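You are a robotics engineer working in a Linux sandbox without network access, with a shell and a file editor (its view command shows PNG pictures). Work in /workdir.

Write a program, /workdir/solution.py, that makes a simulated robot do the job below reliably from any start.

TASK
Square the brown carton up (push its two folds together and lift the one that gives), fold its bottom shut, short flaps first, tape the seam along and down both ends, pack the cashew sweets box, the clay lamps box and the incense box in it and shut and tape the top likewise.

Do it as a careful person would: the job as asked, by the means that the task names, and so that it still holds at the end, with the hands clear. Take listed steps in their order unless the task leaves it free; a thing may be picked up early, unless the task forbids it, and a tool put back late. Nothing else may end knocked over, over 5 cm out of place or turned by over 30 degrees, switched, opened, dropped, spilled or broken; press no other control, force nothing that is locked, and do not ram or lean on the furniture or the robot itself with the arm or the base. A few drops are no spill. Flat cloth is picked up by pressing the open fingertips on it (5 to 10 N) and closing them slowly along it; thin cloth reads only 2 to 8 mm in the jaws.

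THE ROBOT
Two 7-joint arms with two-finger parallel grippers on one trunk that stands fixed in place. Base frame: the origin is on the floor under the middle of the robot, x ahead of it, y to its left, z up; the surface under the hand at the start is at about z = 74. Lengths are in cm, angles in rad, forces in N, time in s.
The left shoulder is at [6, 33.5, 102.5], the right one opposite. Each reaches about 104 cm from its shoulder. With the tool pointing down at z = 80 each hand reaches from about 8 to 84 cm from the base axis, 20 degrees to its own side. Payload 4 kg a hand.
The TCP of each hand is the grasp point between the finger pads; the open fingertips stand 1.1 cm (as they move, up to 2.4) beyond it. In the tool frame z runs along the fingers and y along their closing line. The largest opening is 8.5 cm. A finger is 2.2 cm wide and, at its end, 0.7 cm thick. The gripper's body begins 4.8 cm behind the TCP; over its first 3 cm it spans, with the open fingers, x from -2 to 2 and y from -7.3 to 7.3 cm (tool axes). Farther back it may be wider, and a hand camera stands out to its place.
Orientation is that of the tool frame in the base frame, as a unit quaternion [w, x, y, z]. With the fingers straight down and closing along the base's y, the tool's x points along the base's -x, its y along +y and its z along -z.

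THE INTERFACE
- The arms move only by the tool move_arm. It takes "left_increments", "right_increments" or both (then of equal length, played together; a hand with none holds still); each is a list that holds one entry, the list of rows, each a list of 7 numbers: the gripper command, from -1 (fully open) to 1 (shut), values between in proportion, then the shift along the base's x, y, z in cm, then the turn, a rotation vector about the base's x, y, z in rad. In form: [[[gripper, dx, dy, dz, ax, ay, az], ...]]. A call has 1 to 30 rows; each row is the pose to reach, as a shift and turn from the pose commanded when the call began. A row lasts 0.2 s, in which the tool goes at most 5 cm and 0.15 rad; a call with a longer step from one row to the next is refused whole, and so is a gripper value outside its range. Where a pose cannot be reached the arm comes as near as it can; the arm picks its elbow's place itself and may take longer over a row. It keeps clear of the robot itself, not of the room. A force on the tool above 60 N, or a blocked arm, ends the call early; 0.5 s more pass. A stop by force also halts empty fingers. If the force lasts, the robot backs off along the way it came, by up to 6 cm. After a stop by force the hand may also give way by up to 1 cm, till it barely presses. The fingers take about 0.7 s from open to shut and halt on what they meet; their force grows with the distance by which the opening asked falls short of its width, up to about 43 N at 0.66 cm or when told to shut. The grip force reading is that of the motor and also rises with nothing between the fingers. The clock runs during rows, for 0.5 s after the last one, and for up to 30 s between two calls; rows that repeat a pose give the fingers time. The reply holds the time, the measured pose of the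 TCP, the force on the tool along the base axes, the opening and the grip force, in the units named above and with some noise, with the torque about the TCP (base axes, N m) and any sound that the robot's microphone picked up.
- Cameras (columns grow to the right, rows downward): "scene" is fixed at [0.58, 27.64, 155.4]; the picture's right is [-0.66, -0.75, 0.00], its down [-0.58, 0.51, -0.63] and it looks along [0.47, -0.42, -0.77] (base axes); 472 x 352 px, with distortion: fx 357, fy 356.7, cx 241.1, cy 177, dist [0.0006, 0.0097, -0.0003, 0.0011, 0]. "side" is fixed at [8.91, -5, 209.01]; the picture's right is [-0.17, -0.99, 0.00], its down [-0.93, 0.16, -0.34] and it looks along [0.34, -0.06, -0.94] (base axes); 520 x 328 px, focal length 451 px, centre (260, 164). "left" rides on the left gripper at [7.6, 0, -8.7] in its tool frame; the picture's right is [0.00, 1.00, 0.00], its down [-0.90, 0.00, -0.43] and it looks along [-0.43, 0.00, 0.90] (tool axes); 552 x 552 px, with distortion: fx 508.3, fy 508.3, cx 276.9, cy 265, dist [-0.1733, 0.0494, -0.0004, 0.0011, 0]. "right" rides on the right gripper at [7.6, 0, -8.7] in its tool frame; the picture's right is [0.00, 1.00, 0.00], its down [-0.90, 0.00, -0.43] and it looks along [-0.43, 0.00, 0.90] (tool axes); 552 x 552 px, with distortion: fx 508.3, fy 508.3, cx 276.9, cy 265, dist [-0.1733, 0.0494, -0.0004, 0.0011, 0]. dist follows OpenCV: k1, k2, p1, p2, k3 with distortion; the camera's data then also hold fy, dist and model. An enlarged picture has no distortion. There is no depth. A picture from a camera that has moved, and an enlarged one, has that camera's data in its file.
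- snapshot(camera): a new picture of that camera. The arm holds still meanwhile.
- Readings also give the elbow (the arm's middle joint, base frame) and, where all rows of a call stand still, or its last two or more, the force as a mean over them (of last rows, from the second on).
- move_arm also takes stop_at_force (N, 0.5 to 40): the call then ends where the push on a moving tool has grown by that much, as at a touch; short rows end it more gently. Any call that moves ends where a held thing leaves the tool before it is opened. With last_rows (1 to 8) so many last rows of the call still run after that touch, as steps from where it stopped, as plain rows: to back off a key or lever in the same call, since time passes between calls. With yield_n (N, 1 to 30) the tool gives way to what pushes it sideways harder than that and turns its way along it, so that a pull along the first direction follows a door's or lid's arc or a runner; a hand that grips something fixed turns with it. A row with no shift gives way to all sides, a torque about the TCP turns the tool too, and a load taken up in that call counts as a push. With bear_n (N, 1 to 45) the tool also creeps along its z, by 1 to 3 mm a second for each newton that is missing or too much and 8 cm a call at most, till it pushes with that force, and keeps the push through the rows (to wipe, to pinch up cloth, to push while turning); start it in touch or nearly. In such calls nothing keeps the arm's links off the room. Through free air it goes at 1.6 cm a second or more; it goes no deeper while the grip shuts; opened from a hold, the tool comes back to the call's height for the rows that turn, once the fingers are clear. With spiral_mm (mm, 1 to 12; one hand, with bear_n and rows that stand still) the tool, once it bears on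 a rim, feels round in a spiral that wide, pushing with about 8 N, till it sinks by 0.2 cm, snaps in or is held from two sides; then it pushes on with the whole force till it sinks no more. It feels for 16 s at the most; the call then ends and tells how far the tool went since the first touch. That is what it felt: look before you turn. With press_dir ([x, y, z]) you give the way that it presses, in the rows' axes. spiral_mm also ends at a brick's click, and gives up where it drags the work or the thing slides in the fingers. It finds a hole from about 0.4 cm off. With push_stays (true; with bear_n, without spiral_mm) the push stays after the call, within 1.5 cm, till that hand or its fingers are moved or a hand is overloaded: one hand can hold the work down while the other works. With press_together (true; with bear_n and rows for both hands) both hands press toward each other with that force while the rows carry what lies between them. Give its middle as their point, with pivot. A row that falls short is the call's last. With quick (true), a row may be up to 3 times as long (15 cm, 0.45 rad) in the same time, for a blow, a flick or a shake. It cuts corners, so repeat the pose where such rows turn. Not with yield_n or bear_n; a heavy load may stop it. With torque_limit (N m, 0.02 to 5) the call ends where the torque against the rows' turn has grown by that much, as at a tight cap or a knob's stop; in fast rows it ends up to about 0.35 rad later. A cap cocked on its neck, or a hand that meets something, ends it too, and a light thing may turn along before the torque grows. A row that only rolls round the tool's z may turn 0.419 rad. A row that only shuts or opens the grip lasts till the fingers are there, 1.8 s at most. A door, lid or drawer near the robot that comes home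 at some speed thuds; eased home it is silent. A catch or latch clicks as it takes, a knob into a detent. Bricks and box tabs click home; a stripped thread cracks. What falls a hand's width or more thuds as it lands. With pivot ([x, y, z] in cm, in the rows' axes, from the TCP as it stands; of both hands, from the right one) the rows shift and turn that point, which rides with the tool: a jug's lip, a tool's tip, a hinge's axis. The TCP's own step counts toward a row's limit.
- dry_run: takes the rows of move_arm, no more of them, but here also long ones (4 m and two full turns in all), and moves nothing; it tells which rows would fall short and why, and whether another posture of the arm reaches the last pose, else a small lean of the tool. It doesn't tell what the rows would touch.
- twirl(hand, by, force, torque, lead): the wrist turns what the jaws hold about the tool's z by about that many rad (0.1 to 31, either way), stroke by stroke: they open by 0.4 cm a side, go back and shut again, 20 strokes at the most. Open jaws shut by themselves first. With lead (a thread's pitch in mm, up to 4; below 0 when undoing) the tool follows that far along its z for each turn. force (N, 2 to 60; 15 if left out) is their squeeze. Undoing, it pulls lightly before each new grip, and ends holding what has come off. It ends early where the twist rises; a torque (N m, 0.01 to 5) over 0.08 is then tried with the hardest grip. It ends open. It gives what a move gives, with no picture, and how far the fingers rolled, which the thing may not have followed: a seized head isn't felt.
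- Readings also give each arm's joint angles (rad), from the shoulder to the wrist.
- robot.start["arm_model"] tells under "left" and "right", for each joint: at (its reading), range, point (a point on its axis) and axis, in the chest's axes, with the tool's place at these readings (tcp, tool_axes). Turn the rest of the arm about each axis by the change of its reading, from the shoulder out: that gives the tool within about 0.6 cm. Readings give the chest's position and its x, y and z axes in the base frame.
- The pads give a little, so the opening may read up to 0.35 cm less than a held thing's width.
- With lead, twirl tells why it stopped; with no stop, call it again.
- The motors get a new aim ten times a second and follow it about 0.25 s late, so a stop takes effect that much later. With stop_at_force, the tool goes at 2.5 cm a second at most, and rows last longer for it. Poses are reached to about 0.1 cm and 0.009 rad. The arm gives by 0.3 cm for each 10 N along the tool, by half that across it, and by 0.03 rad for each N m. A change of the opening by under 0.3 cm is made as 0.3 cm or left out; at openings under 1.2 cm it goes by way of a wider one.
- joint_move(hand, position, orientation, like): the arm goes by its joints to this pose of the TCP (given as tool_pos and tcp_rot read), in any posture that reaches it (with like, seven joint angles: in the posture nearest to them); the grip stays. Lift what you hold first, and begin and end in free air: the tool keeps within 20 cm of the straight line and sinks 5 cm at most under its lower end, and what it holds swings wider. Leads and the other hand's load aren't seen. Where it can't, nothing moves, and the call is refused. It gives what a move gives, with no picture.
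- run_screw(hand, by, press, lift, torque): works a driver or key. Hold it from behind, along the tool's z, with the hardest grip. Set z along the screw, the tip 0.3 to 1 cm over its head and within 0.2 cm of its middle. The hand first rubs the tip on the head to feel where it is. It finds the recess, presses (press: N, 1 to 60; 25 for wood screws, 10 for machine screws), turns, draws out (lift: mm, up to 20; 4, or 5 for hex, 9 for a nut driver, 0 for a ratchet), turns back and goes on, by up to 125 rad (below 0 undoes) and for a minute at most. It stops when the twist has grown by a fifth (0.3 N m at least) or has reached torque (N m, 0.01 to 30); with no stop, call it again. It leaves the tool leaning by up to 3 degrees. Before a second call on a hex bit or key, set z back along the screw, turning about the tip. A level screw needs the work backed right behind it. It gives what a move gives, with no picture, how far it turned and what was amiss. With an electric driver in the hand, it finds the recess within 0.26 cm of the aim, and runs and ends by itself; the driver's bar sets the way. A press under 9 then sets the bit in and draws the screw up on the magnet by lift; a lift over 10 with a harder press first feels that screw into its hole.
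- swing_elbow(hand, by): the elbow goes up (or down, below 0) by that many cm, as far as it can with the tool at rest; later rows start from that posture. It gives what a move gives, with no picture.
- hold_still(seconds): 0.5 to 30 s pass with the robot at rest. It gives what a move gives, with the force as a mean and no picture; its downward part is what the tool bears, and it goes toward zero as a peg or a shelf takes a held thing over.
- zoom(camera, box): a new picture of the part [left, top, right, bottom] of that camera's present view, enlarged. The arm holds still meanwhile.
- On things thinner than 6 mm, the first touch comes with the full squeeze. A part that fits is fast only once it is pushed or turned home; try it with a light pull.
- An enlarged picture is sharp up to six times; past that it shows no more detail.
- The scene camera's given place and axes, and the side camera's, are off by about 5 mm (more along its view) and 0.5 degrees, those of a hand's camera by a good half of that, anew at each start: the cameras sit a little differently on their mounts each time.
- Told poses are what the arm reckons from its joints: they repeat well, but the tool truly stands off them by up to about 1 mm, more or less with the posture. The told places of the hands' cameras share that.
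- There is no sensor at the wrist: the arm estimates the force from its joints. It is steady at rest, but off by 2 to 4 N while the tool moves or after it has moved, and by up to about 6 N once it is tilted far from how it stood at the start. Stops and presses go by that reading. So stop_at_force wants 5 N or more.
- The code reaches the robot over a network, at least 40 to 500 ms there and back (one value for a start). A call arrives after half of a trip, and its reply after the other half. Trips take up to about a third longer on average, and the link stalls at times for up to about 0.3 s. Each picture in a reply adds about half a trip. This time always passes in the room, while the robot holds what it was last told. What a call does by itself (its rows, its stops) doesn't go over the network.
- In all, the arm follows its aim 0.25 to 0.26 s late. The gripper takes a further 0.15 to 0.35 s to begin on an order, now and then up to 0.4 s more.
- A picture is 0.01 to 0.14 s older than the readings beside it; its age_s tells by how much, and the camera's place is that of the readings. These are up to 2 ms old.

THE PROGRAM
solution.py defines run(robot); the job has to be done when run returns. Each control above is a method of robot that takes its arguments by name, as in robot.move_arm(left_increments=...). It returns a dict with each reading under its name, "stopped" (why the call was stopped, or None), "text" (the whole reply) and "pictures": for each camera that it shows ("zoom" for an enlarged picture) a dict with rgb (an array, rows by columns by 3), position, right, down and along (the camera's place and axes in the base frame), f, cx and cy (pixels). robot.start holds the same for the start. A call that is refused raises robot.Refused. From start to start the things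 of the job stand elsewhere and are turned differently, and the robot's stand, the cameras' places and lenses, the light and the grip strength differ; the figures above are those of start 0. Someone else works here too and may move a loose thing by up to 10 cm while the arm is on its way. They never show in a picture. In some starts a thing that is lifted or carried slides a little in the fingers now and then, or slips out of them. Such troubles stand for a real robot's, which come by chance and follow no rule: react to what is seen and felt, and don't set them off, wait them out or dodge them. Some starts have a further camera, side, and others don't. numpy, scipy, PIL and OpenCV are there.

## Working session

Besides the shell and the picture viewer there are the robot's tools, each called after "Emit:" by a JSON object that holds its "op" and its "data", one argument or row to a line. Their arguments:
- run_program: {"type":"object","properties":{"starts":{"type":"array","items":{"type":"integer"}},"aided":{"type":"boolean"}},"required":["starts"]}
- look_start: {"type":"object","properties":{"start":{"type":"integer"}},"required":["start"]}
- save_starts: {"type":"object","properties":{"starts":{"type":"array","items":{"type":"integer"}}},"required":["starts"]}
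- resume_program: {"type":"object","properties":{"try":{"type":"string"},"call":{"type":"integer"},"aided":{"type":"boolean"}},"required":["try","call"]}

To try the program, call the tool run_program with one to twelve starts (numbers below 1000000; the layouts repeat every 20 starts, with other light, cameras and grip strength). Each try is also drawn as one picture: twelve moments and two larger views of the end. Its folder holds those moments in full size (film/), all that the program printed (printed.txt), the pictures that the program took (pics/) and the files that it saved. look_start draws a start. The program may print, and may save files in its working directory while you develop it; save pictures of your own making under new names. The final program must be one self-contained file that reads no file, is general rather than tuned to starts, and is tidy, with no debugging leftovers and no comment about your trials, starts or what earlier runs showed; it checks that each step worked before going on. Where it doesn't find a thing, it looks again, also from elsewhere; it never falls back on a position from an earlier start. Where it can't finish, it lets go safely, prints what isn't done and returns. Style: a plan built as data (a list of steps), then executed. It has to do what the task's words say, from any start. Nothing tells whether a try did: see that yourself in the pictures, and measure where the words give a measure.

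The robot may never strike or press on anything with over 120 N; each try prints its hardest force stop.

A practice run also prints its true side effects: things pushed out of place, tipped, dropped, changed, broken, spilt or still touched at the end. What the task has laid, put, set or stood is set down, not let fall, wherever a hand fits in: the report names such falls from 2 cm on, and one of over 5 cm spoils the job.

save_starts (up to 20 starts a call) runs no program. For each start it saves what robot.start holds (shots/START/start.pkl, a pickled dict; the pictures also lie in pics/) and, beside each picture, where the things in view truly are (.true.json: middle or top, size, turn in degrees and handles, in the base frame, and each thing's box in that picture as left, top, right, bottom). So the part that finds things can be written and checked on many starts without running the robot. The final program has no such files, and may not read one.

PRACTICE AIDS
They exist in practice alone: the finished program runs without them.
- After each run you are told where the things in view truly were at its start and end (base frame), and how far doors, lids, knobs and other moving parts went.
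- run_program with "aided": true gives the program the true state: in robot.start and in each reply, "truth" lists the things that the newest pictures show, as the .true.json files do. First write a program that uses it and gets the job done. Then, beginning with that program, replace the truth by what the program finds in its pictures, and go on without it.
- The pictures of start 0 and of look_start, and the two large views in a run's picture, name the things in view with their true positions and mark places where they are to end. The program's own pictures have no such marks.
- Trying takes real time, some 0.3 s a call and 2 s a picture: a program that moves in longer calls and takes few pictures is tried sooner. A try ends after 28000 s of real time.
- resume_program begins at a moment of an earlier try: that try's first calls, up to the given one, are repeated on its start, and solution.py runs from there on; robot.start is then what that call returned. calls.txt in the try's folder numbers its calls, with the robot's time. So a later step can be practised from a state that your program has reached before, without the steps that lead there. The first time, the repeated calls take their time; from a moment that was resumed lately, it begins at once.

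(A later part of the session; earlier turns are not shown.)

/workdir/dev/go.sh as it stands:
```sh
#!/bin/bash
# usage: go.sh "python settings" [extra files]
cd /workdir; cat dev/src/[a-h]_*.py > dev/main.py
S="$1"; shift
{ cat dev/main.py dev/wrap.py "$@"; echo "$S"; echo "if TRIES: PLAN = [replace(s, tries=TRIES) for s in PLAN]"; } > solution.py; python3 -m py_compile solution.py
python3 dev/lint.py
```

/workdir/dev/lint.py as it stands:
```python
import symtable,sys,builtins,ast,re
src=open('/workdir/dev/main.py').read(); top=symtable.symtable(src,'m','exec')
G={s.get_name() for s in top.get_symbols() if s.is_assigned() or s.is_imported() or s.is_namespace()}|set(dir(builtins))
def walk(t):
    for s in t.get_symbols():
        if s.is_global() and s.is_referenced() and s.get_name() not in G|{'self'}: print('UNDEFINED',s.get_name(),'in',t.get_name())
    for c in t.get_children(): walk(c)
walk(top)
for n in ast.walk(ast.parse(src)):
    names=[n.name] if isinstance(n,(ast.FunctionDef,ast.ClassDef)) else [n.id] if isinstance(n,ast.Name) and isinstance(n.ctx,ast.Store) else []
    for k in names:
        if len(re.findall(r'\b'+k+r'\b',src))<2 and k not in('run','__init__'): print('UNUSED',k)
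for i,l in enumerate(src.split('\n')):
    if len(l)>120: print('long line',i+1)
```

```bash
cd /workdir; ls runs | grep 063; cat runs/063_start45/log.txt | grep -n -i -E "packed|leant|reach|REFUSED|slip|moved" | head -30; echo ----; grep -l -E "leant|out of reach|REFUSED" runs/063_*/log.txt; grep -E "leant|out of reach|REFUSED" runs/063_*/log.txt | cut -c1-220 | head -40
```

```text
063_start40
063_start41
063_start42
063_start45
063_start46
063_start47
063_start55
063_start56
063_start63
063_start64
063_start77
063_start92
318:   MOVED csb (43.3,28.1,75.7) (48.0,31.7,75.7) 1.0 0
359:   packed csb(0.2,-4.2) err(0.21,-0.16,-0.6)
366:   MOVED csb (38.0,-14.4,76.4) (38.0,-18.8,76.4) 0.0 0
374:   packed csb(0.2,-8.7) err(0.19,-0.25,-0.7)
399:   packed csb(0.2,-8.8) err(0.18,-0.24,-0.8) clb(0.5,4.6) err(0.37,-0.14,-0.5)
424:   packed csb(0.2,-8.7) err(0.16,-0.26,-0.4) clb(0.5,4.8) err(0.35,-0.19,-1.1) ib(0.3,-1.7) err(0.20,-0.17,-0.6)
435:   MOVED clb (38.1,-5.4,76.6) (39.3,-5.4,76.6) -4.0 0
436:   MOVED ib (37.8,-12.0,75.7) (38.6,-11.9,75.7) -3.0 5
455:   MOVED csb (37.9,-18.9,76.4) (36.3,-21.5,76.9) -34.0 2
456:   MOVED clb (39.5,-5.5,76.6) (44.2,-10.6,77.4) -34.0 3
457:   MOVED ib (38.6,-12.1,75.8) (40.3,-15.8,76.4) -33.0 4
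460:   MOVED csb (36.3,-21.5,76.8) (36.0,-22.5,76.8) -57.0 2
461:   MOVED clb (44.1,-10.5,77.4) (47.5,-15.6,77.4) -58.0 3
462:   MOVED ib (40.3,-15.8,76.3) (41.9,-18.9,76.3) -57.0 4
465:   MOVED clb (47.5,-15.6,77.4) (47.5,-15.6,76.6) -58.0 0
466:   MOVED ib (41.9,-18.9,76.3) (41.8,-18.8,75.7) -57.0 5
553:   MOVED csb (36.2,-22.4,76.4) (37.6,-18.8,76.8) -2.0 3
554:   MOVED clb (48.0,-15.9,76.6) (38.6,-5.4,77.5) -3.0 3
555:   MOVED ib (42.2,-19.0,75.7) (38.0,-11.9,76.4) -2.0 3
557:   MOVED clb (38.6,-5.4,77.5) (38.5,-5.4,76.6) -2.0 0
558:   MOVED ib (38.0,-11.9,76.4) (37.9,-11.9,75.7) -1.0 5
----
```

```bash
cd /workdir; cat dev/src/a_base.py dev/src/b_vision.py | head -420
```

```text
"""Square a flat carton up, shut and tape its bottom, pack three boxes, shut and tape its top.

Lengths are in cm, angles in degrees and forces in N. A thing's own frame has its origin on the
table under its middle; the carton's has x across its seam and y along it, toward the left hand.
"""
import re
from collections import Counter
from copy import copy
from dataclasses import astuple, dataclass, replace
from functools import partial
from itertools import product
from typing import Callable

import cv2
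import numpy as np
from scipy.optimize import least_squares
from scipy.spatial.transform import Rotation

X, Y, Z = np.eye(3)
TABLE = 74.0
SIDES = {"left": 1, "right": -1}
OPEN, SHUT = 8.5, 0.0


class Trouble(Exception):
    """A step did not go as it should."""


# ---------------------------------------------------------------- geometry

def vec(*values):
    return np.array(values, float)


def unit(vector):
    return np.asarray(vector, float) / np.linalg.norm(vector)


def rot(axis, angle):
    return Rotation.from_rotvec(np.radians(angle) * axis).as_matrix()


def angle_of(cosine):
    return np.degrees(np.arccos(np.clip(cosine, -1, 1)))


def turn_between(start, end):
    return Rotation.from_matrix(end @ start.T).as_rotvec()


def wrapped(angle, period=360):
    return (angle + period / 2) % period - period / 2


def sweep(start, end, step=5.0):
    """Evenly spaced values after start, up to and with end."""
    return np.linspace(start, end, max(1, int(np.ceil(abs(end - start) / step))) + 1)[1:]


DOWN = np.column_stack([X, -Y, -Z])


def outward(side, lean):
    """A hand leaning out to its own side, with its camera on the outside."""
    return rot(X, -side * lean) @ rot(Z, side * 90) @ DOWN


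def finger_length(opening):
    return np.interp(opening, [0, 2, 4, 6, 7.5, OPEN], [2.4, 2.4, 2.22, 1.87, 1.46, 1.1])


@dataclass(frozen=True)
class Aim:
    """A pose of a hand's TCP, with the opening of its fingers."""
    at: np.ndarray
    axes: np.ndarray
    opening: float

    @property
    def tip(self):
        return self.at + finger_length(self.opening) * self.axes[:, 2]

    def shifted(self, by):
        return replace(self, at=self.at + by)

    def raised(self, height):
        """The same aim, at least so high above the table."""
        return self.shifted(max(0, TABLE + height - self.at[2]) * Z)

    def opened(self, opening):
        return replace(self, opening=opening)

    def slid(self, x, y, z, pitch, turn=0.0):
        return Aim(self.at + (x, y, z), rot(Z, turn) @ rot(Y, pitch) @ self.axes, self.opening)

    def carried(self, points, hold):
        """Where points of a held thing are, given the hand's pose in the thing's frame."""
        return self.at + (points - hold.at) @ hold.axes @ self.axes.T


@dataclass(frozen=True)
class Place:
    """Where a thing stands on the table and how it is turned."""
    x: float
    y: float
    turn: float = 0.0

    @property
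    def origin(self):
        return vec(self.x, self.y, TABLE)

    @property
    def axes(self):
        return rot(Z, self.turn)

    def world(self, points):
        return self.origin + np.asarray(points, float) @ self.axes.T

    def local(self, points):
        return (points - self.origin) @ self.axes

    def aim(self, tip, axes, opening=SHUT):
        """The aim that has the fingertips at a point of this frame."""
        return Aim(self.world(tip - finger_length(opening) * axes[:, 2]), self.axes @ axes, opening)

    def holding(self, hold):
        """The aim that has a thing at this place, given the hand's pose in the thing's frame."""
        return Aim(self.world(hold.at), self.axes @ hold.axes, hold.opening)

    def distance(self, other):
        return np.hypot(self.x - other.x, self.y - other.y)

    def way_to(self, other):
        start, end = vec(self.x, self.y, self.turn), vec(other.x, other.y, other.turn)
        share = 5.0 / max(5.0, abs(other.turn - self.turn))
        return [Place(*(start + part * (end - start))) for part in sweep(0, 1, share)]


# ---------------------------------------------------------------- the things

CARD = 0.35
END, FLANK = 12.2, 8.68                # from the carton's middle to its short and its long walls
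SHORT_HINGE, LONG_HINGE = 4.7, 5.05    # from the middle of the walls to the flaps' hinges
FLAP = 8.5
FOLD = 20.5                            # from the middle of the flat carton to its folds
END_WALL = 17.0

BOXES = {"cashew sweets box": (13.0, 5.6, 3.4),
         "clay lamps box": (13.5, 5.2, 3.8),
         "incense box": (15.0, 4.2, 2.4)}
FRAME_SHARE = 0.14                     # of a top's width, taken by its printed frame

# Hue, half its range and least saturation, once the table is made grey.
COLOURS = {"carton": (36.5, 9, 0.25),
           "tape gun": (4, 9, 0.3),
           "tape roll": (24, 11, 0.44),
           "cashew sweets box": (339, 15, 0.13),
           "clay lamps box": (220, 22, 0.2),
           "incense box": (122, 38, 0.17)}

# The tape gun's frame: x from the handle to the roller, y toward the blade, z along the roll.
GUN_ROLLER, ROLLER_RADIUS = vec(14.15, -5.05, 2.9), 1.2
GUN_GRIP = vec(-5.0, -1.7, 3.2)


def block(xs, ys, zs):
    return np.array(list(product(xs, ys, zs)), float)


def disc(x, y, z, radius):
    angles = np.radians(np.arange(0, 360, 12))
    return vec(x, y, z) + radius * np.column_stack([np.cos(angles), np.sin(angles), 0 * angles])


def box_block(size):
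    length, width, height = size
    return block((-length / 2, length / 2), (-width / 2, width / 2), (0, height))


GUN_HUB = disc(3.6, 0.85, 5.45, 3.55)
GUN_ROLL = np.vstack([disc(3.6, 0.85, z, 5.4) for z in (0.5, 5.3)])
GUN_HANDLE = block((-15.2, -1.9), (-2.8, -0.6), (1.6, 4.8))
GUN_NOSE = np.vstack([disc(*GUN_ROLLER[:2], z, ROLLER_RADIUS) for z in (0.4, 5.4)])
GUN_TAPE = np.array([(x, y, z) for x, y in ((8.4, 3.35), (13.1, -5.6)) for z in (0.5, 5.3)])
GUN_BODY = np.vstack([GUN_ROLL, GUN_HANDLE, GUN_HUB, GUN_NOSE, disc(3.6, -1.0, 0, 3.2)])
GUN_UNDERSIDE = [block((-15.2, -5.0), (-2.8, -0.6), (1.6, 4.8)), GUN_ROLL[GUN_ROLL[:, 1] > 2.3]]
GUN_FALLS = ((180, 0), (90, -7), (270, -21), (270, 48))    # the rolls and pitches at which a fallen gun rests
FLAT_CARTON = block((-13.5, 13.5), (0.15 - FOLD, FOLD - 0.15), (0.3, 1.0))


@dataclass(frozen=True)
class GunPlace(Place):
    """Where the tape gun rests, hub up or else rolled about its handle and pitched."""
    roll: float = 0.0
    pitch: float = 0.0

    @property
    def origin(self):
        return vec(self.x, self.y, TABLE - (GUN_BODY @ self.axes[2]).min())

    @property
    def axes(self):
        return rot(Z, self.turn) @ rot(Y, self.pitch) @ rot(X, self.roll)


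@dataclass(frozen=True)
class Posture:
    """How the squared carton rests; its flaps that count are those up, or those ahead when it lies."""
    tilt: float
    depth: float    # from the middle of the walls to the other end

    @property
    def waist(self):
        return FLANK + CARD / 2 if self.tilt else self.depth

    @property
    def top(self):
        return self.waist + LONG_HINGE + CARD / 2

    def shape(self, values):
        """Convex parts for x, y, turn, skew and the folds of the left, right, far and near flap."""
        skew, outer = np.radians(values[3]), CARD / 2
        flank, end = FLANK + outer, END + outer
        parts = [block((-flank, flank), (-end, end), (-self.depth, SHORT_HINGE + outer))]
        for out, fold in zip((Y, -Y, X, -X), values[4:]):
            half = (END if out[0] else FLANK) - 0.45
            flap = block((-half, half), (0, FLAP), (-outer, outer))
            parts.append(hinge(out) + flap @ [np.cross(Z, out), *flap_axes(out, fold)])
        pose = np.array([[np.cos(skew), -np.sin(skew), 0], Y, Z]) @ rot(Y, self.tilt).T
        return [Place(*values[:3]).world(part @ pose + self.waist * Z) for part in parts]


TUBE = Posture(90, LONG_HINGE + FLAP)
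BOTTOM_UP = Posture(0, LONG_HINGE + FLAP)
ON_ITS_SIDE = Posture(90, LONG_HINGE + CARD / 2)
UPRIGHT = Posture(0, LONG_HINGE + CARD / 2)


def hinge(out):
    """The middle of the hinge on the wall that faces out, from the middle of the walls."""
    return FLANK * out + LONG_HINGE * Z if out[0] else END * out + SHORT_HINGE * Z


def flap_axes(out, fold):
    """The direction from a flap's hinge to its edge, and the way its outer face looks."""
    sin, cos = np.sin(np.radians(fold)), np.cos(np.radians(fold))
    return cos * Z - sin * out, cos * out + sin * Z


def standing(parts):
    """The shape of a rigid thing, as a function of its x, y and turn."""
    return lambda values: [Place(*values).world(part) for part in parts]


# ---------------------------------------------------------------- seeing

CAMERA_AT = vec(7.6, 0, -8.7)
CAMERA_AXES = np.column_stack([Y, unit([-0.9, 0, -0.43]), unit([-0.43, 0, 0.9])])
PAD_OUTLINE = [(1.35, -2.5), (1.35, 0.65), (1.05, 0.95), (-0.7, 0.95), (-1.0, 0.65), (-1.0, -2.5)]


def looking(eye, target, up=X):
    """The aim that has a hand's camera at eye, looking at target."""
    along = unit(target - eye)
    right = unit(np.cross(along, up))
    axes = np.column_stack([right, np.cross(along, right), along]) @ CAMERA_AXES.T
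    return Aim(eye - axes @ CAMERA_AT, axes, OPEN)


def table_colour(picture):
    """The colour of the grey table, the least warm of the large areas in a picture from above."""
    rgb = cv2.blur(picture["rgb"].astype(np.float32), (7, 7))[::4, ::4].reshape(-1, 3) + 1
    rgb = rgb[rgb.sum(1) > 0.6 * np.median(rgb.sum(1))]
    warmth = np.log(rgb[:, 0] / rgb[:, 2])
    return np.median(rgb[abs(warmth - np.percentile(warmth, 20)) < 0.06], axis=0)


def closed(mask, size):
    return cv2.morphologyEx(mask, cv2.MORPH_CLOSE, np.ones((size, size)))


def opened(mask, size):
    return cv2.morphologyEx(mask, cv2.MORPH_OPEN, np.ones((size, size)))


def hull(points, like):
    return cv2.fillConvexPoly(np.zeros_like(like), cv2.convexHull(points), 1)


def with_print(mask, lit, off_table):
    """A box's colour, with its lettering and the light frame that is printed round its faces."""
    whole = mask.copy()
    for contour in cv2.findContours(closed(opened(mask & lit, 3), 15), cv2.RETR_EXTERNAL, cv2.CHAIN_APPROX_SIMPLE)[0]:
        body = hull(contour, mask)
        frame = round(FRAME_SHARE * cv2.distanceTransform(np.pad(body, 1), cv2.DIST_L2, 3).max())
        within = opened(mask & body, frame | 1)
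        if within.any():
            brush = cv2.getStructuringElement(cv2.MORPH_ELLIPSE, (2 * frame + 1,) * 2)
            whole |= body | cv2.dilate(hull(cv2.findNonZero(within), mask), brush) & off_table
    return closed(whole, 13)


class View:
    """A hand camera's picture, freed of distortion, colour cast and the error of its mount."""

    def __init__(self, picture, grey, mount):
        self.axes = np.column_stack([picture["right"], picture["down"], picture["along"]])
        self.eye = picture["position"] + self.axes @ mount
        self.focal, self.centre = 0.95 * picture["f"], vec(picture["cx"], picture["cy"]) - 0.5
        lens, plain = (np.array([[fx, 0, self.centre[0]], [0, fy, self.centre[1]], [0, 0, 1]])
                       for fx, fy in ((picture["f"], picture.get("fy", picture["f"])), (self.focal,) * 2))
        rgb = cv2.undistort(picture["rgb"], lens, np.array(picture.get("dist", [0.0] * 5)), None, plain)
        self.rgb = cv2.GaussianBlur(rgb.astype(np.float32), (0, 0), 1.0) / grey
        hue, saturation, value = cv2.split(cv2.cvtColor(self.rgb, cv2.COLOR_RGB2HSV))
        tinted = saturation * value > 0.05
        off_table = closed(cv2.medianBlur(np.uint8(saturation * (value + 0.15) > 0.1), 5), 11)
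        self.masks = {"fingers": cv2.medianBlur(np.uint8((value < 0.5) & (saturation * value < 0.1)), 5)}
        for name, (middle, half, least) in COLOURS.items():
            mask = (abs(wrapped(hue - middle)) < half) & (saturation > least) & tinted
            mask = closed(cv2.medianBlur(mask.astype(np.uint8), 3), 5)
            self.masks[name] = with_print(mask, 1 - self.masks["fingers"], off_table) if name in BOXES else mask
        self.masks["tape gun and roll"] = closed(self.masks["tape gun"] | self.masks["tape roll"], 13)

    def pixels(self, points):
        seen = (points - self.eye) @ self.axes
        return self.centre + self.focal * seen[..., :2] / np.maximum(seen[..., 2:], 1.0)

    def on_level(self, pixels, height):
        rays = np.column_stack([(pixels - self.centre) / self.focal, np.ones(len(pixels))]) @ self.axes.T
        return self.eye + rays * (TABLE + height - self.eye[2]) / np.minimum(rays[:, 2:], -0.05)

    def blobs(self, name, height, least_area, gap):
        """Middle and long axis of the largest patches of a colour, joined over gaps of so many cm."""
        scale = self.focal / (self.eye[2] - TABLE - height)
        mask = opened(self.masks[name], 3)
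        _, labels = cv2.connectedComponents(cv2.dilate(mask, np.ones((1 + int(gap * scale),) * 2)))
        labels *= mask
        areas = np.bincount(labels.ravel())[1:] / scale ** 2
        for label in np.argsort(-areas)[:3]:
            if areas[label] > least_area:
                points = self.on_level(np.argwhere(labels == label + 1)[:, ::-1], height)
                ground = ((points - self.eye) @ self.axes[:, 2]) ** 3
                axis = np.linalg.eigh(np.cov(points[:, :2].T, aweights=ground))[1][:, 1]
                yield (*np.average(points[:, :2], 0, ground), np.degrees(np.arctan2(axis[1], axis[0])))

    def features(self):
        """The pixels at which the picture has a distinct pattern, and a description of each."""
        shade = np.uint8(np.clip(128 + 70 * np.log(self.rgb.mean(2) + 0.05), 0, 255))
        spots, looks = cv2.SIFT_create(contrastThreshold=0.02).detectAndCompute(shade, None)
        return np.reshape([spot.pt for spot in spots], (-1, 2)), looks if spots else np.zeros((0, 128), np.float32)

    def outline(self, parts):
        """Points on the outline of convex parts, as weights of their corners, with outward normals."""
        corners = self.pixels(np.vstack(parts))
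        covered = np.zeros(self.rgb.shape[:2], np.uint8)
        pick, first, weights, normals = np.eye(len(corners)), 0, [], []
        for part in parts:
            own = corners[first:first + len(part)].astype(np.float32)
            ring = first + cv2.convexHull(own, returnPoints=False)[:, 0]
            first += len(part)
            cv2.fillConvexPoly(covered, corners[ring].round().astype(np.int32), 1)
            for start, end in zip(ring, np.roll(ring, -1)):
                edge = corners[end] - corners[start]
                count = min(round(np.linalg.norm(edge) / 7), 80)
                for share in (np.arange(count) + 0.5) / max(count, 1):
                    weights.append((1 - share) * pick[start] + share * pick[end])
                    normals.append(edge[::-1] * (1, -1) / np.hypot(*edge))
        weights, normals = np.reshape(weights, (-1, len(corners))), np.reshape(normals, (-1, 2))
        points = weights @ corners
        inside = ((points > 10) & (points < np.array(covered.shape[::-1]) - 10)).all(1)
        keep = inside & (sample(covered, points + 2.5 * normals) < 0.5)
        return weights[keep], normals[keep]

    def edges(self, name, points, normals, reach):
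        """How far out from each point a colour ends, whether it does, and whether a finger hides it."""
        depth = 4 + reach // 3
        steps = np.arange(-reach - depth, reach + depth) + 0.5
        lines = points[:, None] + steps[:, None] * normals[:, None]
        sums = np.pad(np.cumsum(sample(self.masks[name], lines), axis=1), ((0, 0), (1, 0)))
        means = (sums[:, depth:] - sums[:, :-depth]) / depth
        offsets = np.arange(-reach, reach + 1)
        strength = means[:, :-depth] - 1.5 * means[:, depth:] - 0.1 * abs(offsets) / reach
        found = strength.max(1) > 0.3
        hidden = ~found & (sample(self.masks["fingers"], points - 3 * normals) > 0.5) & (name != "fingers")
        return offsets[strength.argmax(1)], found, hidden


def sample(image, pixels):
    """The image's values at pixels, zero outside it."""
    columns, rows = np.moveaxis(np.round(pixels).astype(int), -1, 0)
    padded = np.pad(image, ((1, 1), (1, 1)) + ((0, 0),) * (image.ndim - 2))
    return padded[np.clip(rows + 1, 0, image.shape[0] + 1), np.clip(columns + 1, 0, image.shape[1] + 1)]


def fit(views, name, shape, guess, spread):
    """Adjust a shape's values till its outline lies on a colour's; also gives the share that does."""
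    guess, spread = np.array(guess, float), np.array(spread, float)
    values = guess.copy()
    for reach in (30, 20, 12, 8, 5, 5):
        parts = shape(values)
        nudged = [np.vstack(shape(values + nudge)) for nudge in np.diag(spread / 100)]
        slopes, gaps, visible = [], [], 0
        for view in views:
            weights, normals = view.outline(parts)
            points = weights @ view.pixels(np.vstack(parts))
            gap, found, hidden = view.edges(name, points, normals, reach)
            moved = [((weights @ view.pixels(corners) - points) * normals).sum(1) for corners in nudged]
            slopes.append(100 * np.column_stack(moved)[found])
            gaps.append(gap[found])
            visible += (~hidden).sum()
        slopes, gaps = np.vstack(slopes), np.concatenate(gaps)
        if len(gaps) < 10:
            return values, 0.0
        change = np.zeros(len(values))
        for slack in np.geomspace(reach, 1 + reach / 8, 5):
            trust = 0.1 / (1 + ((gaps - slopes @ change) / slack) ** 2)
            change = np.linalg.solve(slopes.T * trust @ slopes + np.eye(len(values)),
                                     slopes.T * trust @ gaps + (guess - values) / spread)
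        values = values + change * spread
    return values, (abs(gaps - slopes @ change) < 3.5).sum() / visible
```

```bash
cd /workdir; cat dev/src/a_base.py dev/src/b_vision.py | tail -n +421; cd dev; ./go.sh ""; cd ..; cp dev/main.py solution.py; wc -l solution.py; grep -n -E "open\(|truth|pickle|imwrite|savetxt|print\(" solution.py
```

```text
def best_fit(views, name, shape, guesses, spread):
    fits = [fit(views, name, shape, guess, spread) for guess in guesses]
    return max(fits, key=lambda result: result[1], default=(None, 0.0))


def mount_error(view, hand):
    """How far the camera sits from its told place, in its own axes, judged by the open finger pads."""
    pads = [np.array([(x, side * OPEN / 2, z) for x, z in PAD_OUTLINE]) @ hand.axes.T + hand.at for side in (1, -1)]
    guesses = [(0, 0, depth) for depth in (0, -0.8, 0.8)]
    shift, match = best_fit([view], "fingers", lambda by: [pad - view.axes @ by for pad in pads], guesses, [0.5] * 3)
    return shift if match > 0.4 else np.zeros(3)


def first_edge(view, start, outward, length, contrast):
    """How far from start the first long straight edge crosses the table's plane, or the view ends."""
    steps, across = np.arange(0, length, 0.25), np.arange(-16, 16, 0.25)
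    grid = start + steps[:, None, None] * outward + across[:, None] * np.cross(Z, outward)
    shade = np.log(cv2.blur(sample(view.rgb, view.pixels(grid)), (9, 3)) + 0.05)
    change = shade[4:] - shade[:-4]
    strength = np.percentile(abs(change[..., 1]) + 2 * abs(change[..., 0] - change[..., 2]), 40, axis=1)
    strong = np.flatnonzero(strength > contrast)
    return steps[strong[0] + 4] if len(strong) else length


1764 solution.py
290:def with_print(mask, lit, off_table):
321:            self.masks[name] = with_print(mask, 1 - self.masks["fingers"], off_table) if name in BOXES else mask
692:    def footprint(self, margin=0.0):
697:        return self.footprint(margin)[:, :2]
1153:    right, *_, left = sorted(job.carton.local(job.packed[name].footprint())[:, 1])
1732:        print(f"{step.name}: {trouble}")
1749:    print("Not done: " + "; ".join(step.name for step in steps))
1764:    print("The carton is packed and taped.")
```

Emit:
{"op": "run_program", "data": {
  "starts": [108,109,110,111,112,113,114,115,116,117,118,119]
}}

```text
start 108: the program ran to its end; ended at 725 s after 343 calls; force stops 0; side effects: none; picture: runs/064_start108/film.png
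truly, at the start (base frame, cm): brown carton middle [57.7, -19.6, 74.2], turned -78.0 degrees; cashew sweets box middle [45.3, 2.2, 75.7], turned -39.0 degrees; brown carton inside top [53.3, -20.6, 82.8], turned -78.0 degrees; clay lamps box middle [48.7, 17.5, 75.9], turned 151.0 degrees; incense box middle [67.1, 9.6, 75.2], turned -179.0 degrees; brown carton left bottom flap middle [48.1, -18.2, 74.9], turned to 0.0 degrees (shut 90.0, open 0.0); brown carton front bottom flap middle [48.5, -21.7, 74.2], turned to 0.0 degrees (shut 90.0, open 0.0); brown carton back bottom flap middle [52.2, -38.3, 75.2], turned to 0.0 degrees (shut 90.0, open 0.0); brown carton left wall middle [56.9, -16.2, 74.9], turned to 2.0 degrees (shut 90.0, open 0.0); brown carton back wall middle [61.3, -36.2, 75.2], turned to 178.0 degrees (shut 90.0, open 0.0); brown carton left top flap middle [65.7, -14.3, 74.9], turned to 0.0 degrees (shut 90.0, open 0.0); brown carton right bottom flap middle [53.3, -41.6, 74.5], turned to -0.0 degrees (shut 90.0, open 0.0); brown carton right wall middle [62.1, -39.7, 74.5], turned to 2.0 degrees (shut 90.0, open 0.0); brown carton front top flap middle [66.8, -17.6, 74.2], turned to 0.0 degrees (shut 90.0, open 0.0); brown carton back top flap middle [70.5, -34.2, 75.2], turned to 0.0 degrees (shut 90.0, open 0.0); brown carton right top flap middle [70.9, -37.7, 74.5], turned to -0.0 degrees (shut 90.0, open 0.0)
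truly, at the end (base frame, cm): brown carton middle [59.9, -10.3, 79.2], turned -92.0 degrees; cashew sweets box middle [50.9, -18.7, 76.4], turned -2.0 degrees; brown carton inside top [51.3, -9.9, 74.8], turned -92.0 degrees; clay lamps box middle [51.4, -5.4, 76.6], turned 178.0 degrees; incense box middle [51.0, -11.8, 75.7], turned 178.0 degrees; brown carton left top flap middle [51.6, -2.1, 83.9], turned to 90.0 degrees (shut 90.0, open 0.0); brown carton right top flap middle [50.9, -17.8, 83.9], turned to 90.0 degrees (shut 90.0, open 0.0); brown carton left wall middle [51.8, 2.2, 79.2], turned to 89.7 degrees (shut 90.0, open 0.0); brown carton right wall middle [50.7, -22.1, 79.2], turned to 89.7 degrees (shut 90.0, open 0.0); brown carton back top flap middle [46.9, -9.8, 84.3], turned to 90.2 degrees (shut 90.0, open 0.0); brown carton front top flap middle [55.6, -10.1, 84.3], turned to 90.2 degrees (shut 90.0, open 0.0); brown carton left bottom flap middle [51.6, -2.1, 74.5], turned to 89.7 degrees (shut 90.0, open 0.0); brown carton back wall middle [42.6, -9.6, 79.2], turned to 90.3 degrees (shut 90.0, open 0.0); red tape gun middle [59.1, -60.5, 76.9], turned 10.0 degrees; brown carton back bottom flap middle [46.9, -9.8, 74.2], turned to 90.0 degrees (shut 90.0, open 0.0)
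truly, parts that move: brown carton left bottom flap turns from 90 (shut) to 0 (open) degrees: 0 at the start, 0 to 90 on the way, 89.7 at the end; brown carton front bottom flap turns from 90 (shut) to 0 (open) degrees: 0 at the start, -0.6 to 90.3 on the way, 90 at the end; brown carton back bottom flap turns from 90 (shut) to 0 (open) degrees: 0 at the start, -1.5 to 90.3 on the way, 90 at the end; brown carton left wall turns from 90 (shut) to 0 (open) degrees: 2 at the start, 2 to 133.8 on the way, 89.7 at the end; brown carton back wall turns from 90 (shut) to 0 (open) degrees: 178 at the start, 46.2 to 178 on the way, 90.3 at the end; brown carton left top flap turns from 90 (shut) to 0 (open) degrees: 0 at the start, 0 to 90 on the way, 90 at the end; brown carton right bottom flap turns from 90 (shut) to 0 (open) degrees: -0 at the start, -0 to 97.6 on the way, 89.7 at the end; brown carton right wall turns from 90 (shut) to 0 (open) degrees: 2 at the start, 2 to 133.8 on the way, 89.7 at the end
pack the clay lamps box: the fingers met something above the clay lamps box
The carton is packed and taped.

start 109: the program ran to its end; ended at 711 s after 350 calls; force stops 0; side effects: none; picture: runs/064_start109/film.png
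truly, at the start (base frame, cm): brown carton middle [50.0, -20.4, 74.2], turned -89.0 degrees; cashew sweets box middle [36.0, 3.8, 75.7], turned -113.0 degrees; brown carton inside top [45.5, -20.5, 82.8], turned -89.0 degrees; clay lamps box middle [48.5, 19.9, 75.9], turned 72.0 degrees; incense box middle [60.7, 13.7, 75.2], turned 125.0 degrees; brown carton back bottom flap middle [40.8, -37.5, 75.2], turned to 0.0 degrees (shut 90.0, open 0.0); brown carton back wall middle [50.2, -37.4, 75.2], turned to 178.0 degrees (shut 90.0, open 0.0); brown carton right wall middle [50.2, -41.0, 74.5], turned to 2.0 degrees (shut 90.0, open 0.0); brown carton front bottom flap middle [40.6, -20.6, 74.2], turned to 0.0 degrees (shut 90.0, open 0.0); brown carton left bottom flap middle [40.9, -17.0, 74.9], turned to 0.0 degrees (shut 90.0, open 0.0); brown carton left wall middle [49.9, -16.9, 74.9], turned to 2.0 degrees (shut 90.0, open 0.0); brown carton back top flap middle [59.5, -37.3, 75.2], turned to 0.0 degrees (shut 90.0, open 0.0); brown carton right top flap middle [59.2, -40.8, 74.5], turned to -0.0 degrees (shut 90.0, open 0.0); brown carton front top flap middle [59.3, -20.3, 74.2], turned to 0.0 degrees (shut 90.0, open 0.0); brown carton left top flap middle [58.9, -16.8, 74.9], turned to 0.0 degrees (shut 90.0, open 0.0); red tape gun middle [48.9, -60.6, 76.9], turned 10.0 degrees
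truly, at the end (base frame, cm): brown carton middle [53.6, -10.1, 79.2], turned -92.0 degrees; cashew sweets box middle [44.6, -18.6, 76.4], turned 179.0 degrees; brown carton inside top [45.0, -9.8, 74.8], turned -92.0 degrees; clay lamps box middle [45.0, -5.4, 76.6], turned 178.0 degrees; incense box middle [44.9, -11.9, 75.8], turned 179.0 degrees; brown carton left top flap middle [45.2, -2.0, 83.9], turned to 89.9 degrees (shut 90.0, open 0.0); brown carton right top flap middle [44.7, -17.7, 83.9], turned to 89.9 degrees (shut 90.0, open 0.0); brown carton left wall middle [45.3, 2.3, 79.2], turned to 89.4 degrees (shut 90.0, open 0.0); brown carton right wall middle [44.6, -22.0, 79.2], turned to 89.4 degrees (shut 90.0, open 0.0); brown carton back top flap middle [40.6, -9.8, 84.3], turned to 90.2 degrees (shut 90.0, open 0.0); brown carton front top flap middle [49.3, -9.9, 84.3], turned to 90.2 degrees (shut 90.0, open 0.0); brown carton left bottom flap middle [45.2, -2.0, 74.5], turned to 89.7 degrees (shut 90.0, open 0.0); brown carton back wall middle [36.3, -9.7, 79.2], turned to 90.6 degrees (shut 90.0, open 0.0); red tape gun middle [49.4, -60.8, 76.9], turned 10.0 degrees; brown carton back bottom flap middle [40.6, -9.8, 74.2], turned to 90.0 degrees (shut 90.0, open 0.0); brown carton front bottom flap middle [49.3, -9.9, 74.2], turned to 90.0 degrees (shut 90.0, open 0.0)
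truly, parts that move: brown carton back bottom flap turns from 90 (shut) to 0 (open) degrees: 0 at the start, -1.5 to 90.3 on the way, 90 at the end; brown carton back wall turns from 90 (shut) to 0 (open) degrees: 178 at the start, 45.5 to 178 on the way, 90.6 at the end; brown carton right wall turns from 90 (shut) to 0 (open) degrees: 2 at the start, 2 to 134.5 on the way, 89.4 at the end; brown carton front bottom flap turns from 90 (shut) to 0 (open) degrees: 0 at the start, -2.9 to 90.3 on the way, 90 at the end; brown carton left bottom flap turns from 90 (shut) to 0 (open) degrees: 0 at the start, 0 to 95.2 on the way, 89.7 at the end; brown carton left wall turns from 90 (shut) to 0 (open) degrees: 2 at the start, 2 to 134.5 on the way, 89.4 at the end; brown carton back top flap turns from 90 (shut) to 0 (open) degrees: 0 at the start, 0 to 90.3 on the way, 90.2 at the end; brown carton right top flap turns from 90 (shut) to 0 (open) degrees: -0 at the start, -0 to 98.6 on the way, 89.9 at the end
The carton is packed and taped.

start 110: the program ran to its end; ended at 773 s after 349 calls; force stops 0; side effects: none; picture: runs/064_start110/film.png
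truly, at the start (base frame, cm): brown carton middle [58.1, -21.9, 74.2], turned -85.0 degrees; cashew sweets box middle [45.3, 12.6, 75.7], turned 93.0 degrees; brown carton inside top [53.6, -22.2, 82.8], turned -85.0 degrees; clay lamps box middle [55.1, 4.0, 75.9], turned -104.0 degrees; incense box middle [70.8, 8.2, 75.2], turned 45.0 degrees; brown carton back wall middle [59.4, -38.8, 75.2], turned to 178.0 degrees (shut 90.0, open 0.0); brown carton back bottom flap middle [50.1, -39.6, 75.2], turned to 0.0 degrees (shut 90.0, open 0.0); brown carton front bottom flap middle [48.7, -22.6, 74.2], turned to 0.0 degrees (shut 90.0, open 0.0); brown carton left wall middle [57.8, -18.4, 74.9], turned to 2.0 degrees (shut 90.0, open 0.0); brown carton left bottom flap middle [48.8, -19.1, 74.9], turned to 0.0 degrees (shut 90.0, open 0.0); brown carton back top flap middle [68.8, -38.1, 75.2], turned to 0.0 degrees (shut 90.0, open 0.0); brown carton front top flap middle [67.4, -21.1, 74.2], turned to 0.0 degrees (shut 90.0, open 0.0); brown carton left top flap middle [66.8, -17.7, 74.9], turned to 0.0 degrees (shut 90.0, open 0.0); carton leaflet middle [87.6, -29.7, 87.3], turned -71.0 degrees; red tape gun middle [53.9, -60.6, 76.9], turned 10.0 degrees
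truly, at the end (base frame, cm): brown carton middle [54.6, -10.4, 79.2], turned -93.0 degrees; cashew sweets box middle [45.6, -18.7, 76.4], turned 178.0 degrees; brown carton inside top [46.0, -10.0, 74.8], turned -93.0 degrees; clay lamps box middle [45.9, -5.3, 76.6], turned -3.0 degrees; incense box middle [45.8, -11.8, 75.7], turned -2.0 degrees; brown carton left top flap middle [46.3, -2.2, 83.9], turned to 89.9 degrees (shut 90.0, open 0.0); brown carton right top flap middle [45.6, -17.9, 83.9], turned to 89.9 degrees (shut 90.0, open 0.0); brown carton left wall middle [46.5, 2.1, 79.2], turned to 89.5 degrees (shut 90.0, open 0.0); brown carton right wall middle [45.4, -22.3, 79.2], turned to 89.5 degrees (shut 90.0, open 0.0); brown carton back top flap middle [41.6, -10.0, 84.3], turned to 90.2 degrees (shut 90.0, open 0.0); brown carton front top flap middle [50.3, -10.2, 84.3], turned to 90.2 degrees (shut 90.0, open 0.0); brown carton left bottom flap middle [46.3, -2.2, 74.5], turned to 89.7 degrees (shut 90.0, open 0.0); brown carton back wall middle [37.3, -9.8, 79.2], turned to 90.5 degrees (shut 90.0, open 0.0); red tape gun middle [53.9, -61.5, 76.9], turned 14.0 degrees; brown carton back bottom flap middle [41.6, -10.0, 74.2], turned to 90.0 degrees (shut 90.0, open 0.0); brown carton front bottom flap middle [50.3, -10.2, 74.2], turned to 90.0 degrees (shut 90.0, open 0.0)
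truly, parts that move: brown carton back wall turns from 90 (shut) to 0 (open) degrees: 178 at the start, 45.9 to 178 on the way, 90.5 at the end; brown carton back bottom flap turns from 90 (shut) to 0 (open) degrees: 0 at the start, -1.4 to 90.3 on the way, 90 at the end; brown carton front bottom flap turns from 90 (shut) to 0 (open) degrees: 0 at the start, -3.5 to 90.3 on the way, 90 at the end; brown carton left wall turns from 90 (shut) to 0 (open) degrees: 2 at the start, 2 to 134.1 on the way, 89.5 at the end; brown carton left bottom flap turns from 90 (shut) to 0 (open) degrees: 0 at the start, 0 to 94.7 on the way, 89.7 at the end; brown carton back top flap turns from 90 (shut) to 0 (open) degrees: 0 at the start, 0 to 90.3 on the way, 90.2 at the end; brown carton front top flap turns from 90 (shut) to 0 (open) degrees: 0 at the start, -1.2 to 90.3 on the way, 90.2 at the end; brown carton left top flap turns from 90 (shut) to 0 (open) degrees: 0 at the start, 0 to 90 on the way, 89.9 at the end
The carton is packed and taped.

start 111: the program ran to its end; ended at 744 s after 350 calls; force stops 0; side effects: none; picture: runs/064_start111/film.png
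truly, at the start (base frame, cm): brown carton middle [41.5, -21.5, 74.2], turned -90.0 degrees; cashew sweets box middle [34.1, 9.2, 75.7], turned -104.0 degrees; brown carton inside top [37.0, -21.5, 82.8], turned -90.0 degrees; clay lamps box middle [41.2, -5.3, 75.9], turned 8.0 degrees; incense box middle [50.1, 12.5, 75.2], turned 137.0 degrees; brown carton right top flap middle [50.5, -42.0, 74.5], turned to -0.0 degrees (shut 90.0, open 0.0); brown carton back top flap middle [50.9, -38.5, 75.2], turned to 0.0 degrees (shut 90.0, open 0.0); brown carton right wall middle [41.5, -42.0, 74.5], turned to 2.0 degrees (shut 90.0, open 0.0); brown carton back wall middle [41.5, -38.5, 75.2], turned to 178.0 degrees (shut 90.0, open 0.0); red tape gun middle [43.9, -65.6, 76.9], turned 10.0 degrees; brown carton right bottom flap middle [32.5, -42.0, 74.5], turned to -0.0 degrees (shut 90.0, open 0.0); brown carton back bottom flap middle [32.1, -38.5, 75.2], turned to 0.0 degrees (shut 90.0, open 0.0); brown carton front top flap middle [50.9, -21.5, 74.2], turned to 0.0 degrees (shut 90.0, open 0.0); carton leaflet middle [80.9, -30.0, 87.3], turned -90.0 degrees; brown carton left top flap middle [50.5, -18.0, 74.9], turned to 0.0 degrees (shut 90.0, open 0.0); brown carton left wall middle [41.5, -18.0, 74.9], turned to 2.0 degrees (shut 90.0, open 0.0)
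truly, at the end (base frame, cm): brown carton middle [51.8, -10.5, 79.2], turned -92.0 degrees; cashew sweets box middle [42.8, -19.0, 76.4], turned -2.0 degrees; brown carton inside top [43.1, -10.2, 74.8], turned -92.0 degrees; clay lamps box middle [43.3, -5.4, 76.6], turned -3.0 degrees; incense box middle [43.1, -11.9, 75.7], turned 179.0 degrees; brown carton right top flap middle [42.8, -18.1, 83.9], turned to 89.9 degrees (shut 90.0, open 0.0); brown carton left top flap middle [43.4, -2.4, 83.9], turned to 89.9 degrees (shut 90.0, open 0.0); brown carton right wall middle [42.7, -22.5, 79.2], turned to 89.6 degrees (shut 90.0, open 0.0); brown carton left wall middle [43.5, 1.9, 79.2], turned to 89.6 degrees (shut 90.0, open 0.0); brown carton back top flap middle [38.7, -10.2, 84.3], turned to 90.2 degrees (shut 90.0, open 0.0); brown carton front top flap middle [47.5, -10.4, 84.3], turned to 90.2 degrees (shut 90.0, open 0.0); brown carton left bottom flap middle [43.4, -2.4, 74.5], turned to 89.7 degrees (shut 90.0, open 0.0); brown carton back wall middle [34.4, -10.1, 79.2], turned to 90.5 degrees (shut 90.0, open 0.0); brown carton back bottom flap middle [38.7, -10.2, 74.2], turned to 90.0 degrees (shut 90.0, open 0.0); brown carton front bottom flap middle [47.5, -10.4, 74.2], turned to 90.0 degrees (shut 90.0, open 0.0); red tape gun middle [43.8, -66.1, 76.9], turned 13.0 degrees
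truly, parts that move: brown carton right top flap turns from 90 (shut) to 0 (open) degrees: -0 at the start, -0 to 98.3 on the way, 89.9 at the end; brown carton back top flap turns from 90 (shut) to 0 (open) degrees: 0 at the start, -0.1 to 90.3 on the way, 90.2 at the end; brown carton right wall turns from 90 (shut) to 0 (open) degrees: 2 at the start, 2 to 134.4 on the way, 89.6 at the end; brown carton back wall turns from 90 (shut) to 0 (open) degrees: 178 at the start, 45.6 to 178 on the way, 90.5 at the end; brown carton right bottom flap turns from 90 (shut) to 0 (open) degrees: -0 at the start, -0 to 97.8 on the way, 89.7 at the end; brown carton back bottom flap turns from 90 (shut) to 0 (open) degrees: 0 at the start, -1.4 to 90.3 on the way, 90 at the end; brown carton front top flap turns from 90 (shut) to 0 (open) degrees: 0 at the start, -0.5 to 90.3 on the way, 90.2 at the end; brown carton left top flap turns from 90 (shut) to 0 (open) degrees: 0 at the start, 0 to 90 on the way, 89.9 at the end
The carton is packed and taped.

start 112: the program ran to its end; ended at 729 s after 332 calls; force stops 0; side effects: none; picture: runs/064_start112/film.png
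truly, at the start (base frame, cm): brown carton middle [44.8, -1.4, 74.2], turned -71.0 degrees; cashew sweets box middle [50.6, 36.5, 75.7], turned 152.0 degrees; brown carton inside top [40.6, -2.9, 82.8], turned -71.0 degrees; clay lamps box middle [44.8, 22.0, 75.9], turned 115.0 degrees; incense box middle [64.7, 21.0, 75.2], turned -79.0 degrees; brown carton back wall middle [50.4, -17.5, 75.2], turned to 178.0 degrees (shut 90.0, open 0.0); brown carton left wall middle [43.7, 1.9, 74.9], turned to 2.0 degrees (shut 90.0, open 0.0); brown carton back bottom flap middle [41.5, -20.5, 75.2], turned to 0.0 degrees (shut 90.0, open 0.0); brown carton front bottom flap middle [36.0, -4.5, 74.2], turned to 0.0 degrees (shut 90.0, open 0.0); brown carton left bottom flap middle [35.2, -1.0, 74.9], turned to 0.0 degrees (shut 90.0, open 0.0); brown carton back top flap middle [59.2, -14.4, 75.2], turned to 0.0 degrees (shut 90.0, open 0.0); brown carton right wall middle [51.5, -20.8, 74.5], turned to 2.0 degrees (shut 90.0, open 0.0); brown carton front top flap middle [53.7, 1.6, 74.2], turned to 0.0 degrees (shut 90.0, open 0.0); brown carton left top flap middle [52.2, 4.8, 74.9], turned to 0.0 degrees (shut 90.0, open 0.0); brown carton right bottom flap middle [43.0, -23.7, 74.5], turned to -0.0 degrees (shut 90.0, open 0.0); brown carton right top flap middle [60.0, -17.9, 74.5], turned to -0.0 degrees (shut 90.0, open 0.0)
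truly, at the end (base frame, cm): brown carton middle [53.7, -3.1, 79.2], turned -92.0 degrees; cashew sweets box middle [44.7, -11.5, 76.4], turned 178.0 degrees; brown carton inside top [45.0, -2.7, 74.8], turned -92.0 degrees; clay lamps box middle [45.2, 2.0, 76.6], turned 177.0 degrees; incense box middle [44.9, -4.5, 75.7], turned -2.0 degrees; brown carton right top flap middle [44.7, -10.6, 83.9], turned to 89.9 degrees (shut 90.0, open 0.0); brown carton left top flap middle [45.3, 5.1, 83.9], turned to 89.9 degrees (shut 90.0, open 0.0); brown carton right wall middle [44.5, -14.9, 79.2], turned to 89.8 degrees (shut 90.0, open 0.0); brown carton left wall middle [45.5, 9.4, 79.2], turned to 89.8 degrees (shut 90.0, open 0.0); red tape gun middle [48.9, -45.3, 76.9], turned 10.0 degrees; brown carton back top flap middle [40.6, -2.6, 84.3], turned to 90.2 degrees (shut 90.0, open 0.0); brown carton front top flap middle [49.4, -2.9, 84.3], turned to 90.2 degrees (shut 90.0, open 0.0); brown carton left bottom flap middle [45.3, 5.1, 74.5], turned to 89.7 degrees (shut 90.0, open 0.0); brown carton back wall middle [36.3, -2.4, 79.2], turned to 90.2 degrees (shut 90.0, open 0.0); brown carton back bottom flap middle [40.6, -2.6, 74.2], turned to 90.0 degrees (shut 90.0, open 0.0); brown carton front bottom flap middle [49.4, -2.9, 74.2], turned to 90.0 degrees (shut 90.0, open 0.0)
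truly, parts that move: brown carton back wall turns from 90 (shut) to 0 (open) degrees: 178 at the start, 46.1 to 178 on the way, 90.2 at the end; brown carton left wall turns from 90 (shut) to 0 (open) degrees: 2 at the start, 2 to 133.9 on the way, 89.8 at the end; brown carton back bottom flap turns from 90 (shut) to 0 (open) degrees: 0 at the start, -1.5 to 90.3 on the way, 90 at the end; brown carton front bottom flap turns from 90 (shut) to 0 (open) degrees: 0 at the start, -2.7 to 90.3 on the way, 90 at the end; brown carton left bottom flap turns from 90 (shut) to 0 (open) degrees: 0 at the start, 0 to 93.8 on the way, 89.7 at the end; brown carton back top flap turns from 90 (shut) to 0 (open) degrees: 0 at the start, -0.3 to 90.3 on the way, 90.2 at the end; brown carton right wall turns from 90 (shut) to 0 (open) degrees: 2 at the start, 2 to 133.9 on the way, 89.8 at the end; brown carton front top flap turns from 90 (shut) to 0 (open) degrees: 0 at the start, -0.8 to 90.3 on the way, 90.2 at the end
The carton is packed and taped.

start 113: the program ran to its end; ended at 753 s after 369 calls; force stops 0; side effects: none; picture: runs/064_start113/film.png
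truly, at the start (base frame, cm): brown carton middle [46.5, -6.5, 74.2], turned -90.0 degrees; cashew sweets box middle [35.6, 21.0, 75.7], turned 167.0 degrees; brown carton inside top [42.0, -6.5, 82.8], turned -90.0 degrees; clay lamps box middle [47.0, 25.9, 75.9], turned 86.0 degrees; incense box middle [65.8, 23.6, 75.2], turned -157.0 degrees; brown carton left wall middle [46.5, -3.0, 74.9], turned to 2.0 degrees (shut 90.0, open 0.0); brown carton left bottom flap middle [37.5, -3.0, 74.9], turned to 0.0 degrees (shut 90.0, open 0.0); brown carton front bottom flap middle [37.1, -6.5, 74.2], turned to 0.0 degrees (shut 90.0, open 0.0); brown carton left top flap middle [55.5, -3.0, 74.9], turned to 0.0 degrees (shut 90.0, open 0.0); brown carton front top flap middle [55.9, -6.5, 74.2], turned to 0.0 degrees (shut 90.0, open 0.0); brown carton back wall middle [46.5, -23.5, 75.2], turned to 178.0 degrees (shut 90.0, open 0.0); brown carton back bottom flap middle [37.1, -23.5, 75.2], turned to 0.0 degrees (shut 90.0, open 0.0); brown carton back top flap middle [55.9, -23.5, 75.2], turned to 0.0 degrees (shut 90.0, open 0.0); brown carton right wall middle [46.5, -27.0, 74.5], turned to 2.0 degrees (shut 90.0, open 0.0); brown carton right bottom flap middle [37.5, -27.0, 74.5], turned to -0.0 degrees (shut 90.0, open 0.0); brown carton right top flap middle [55.5, -27.0, 74.5], turned to -0.0 degrees (shut 90.0, open 0.0)
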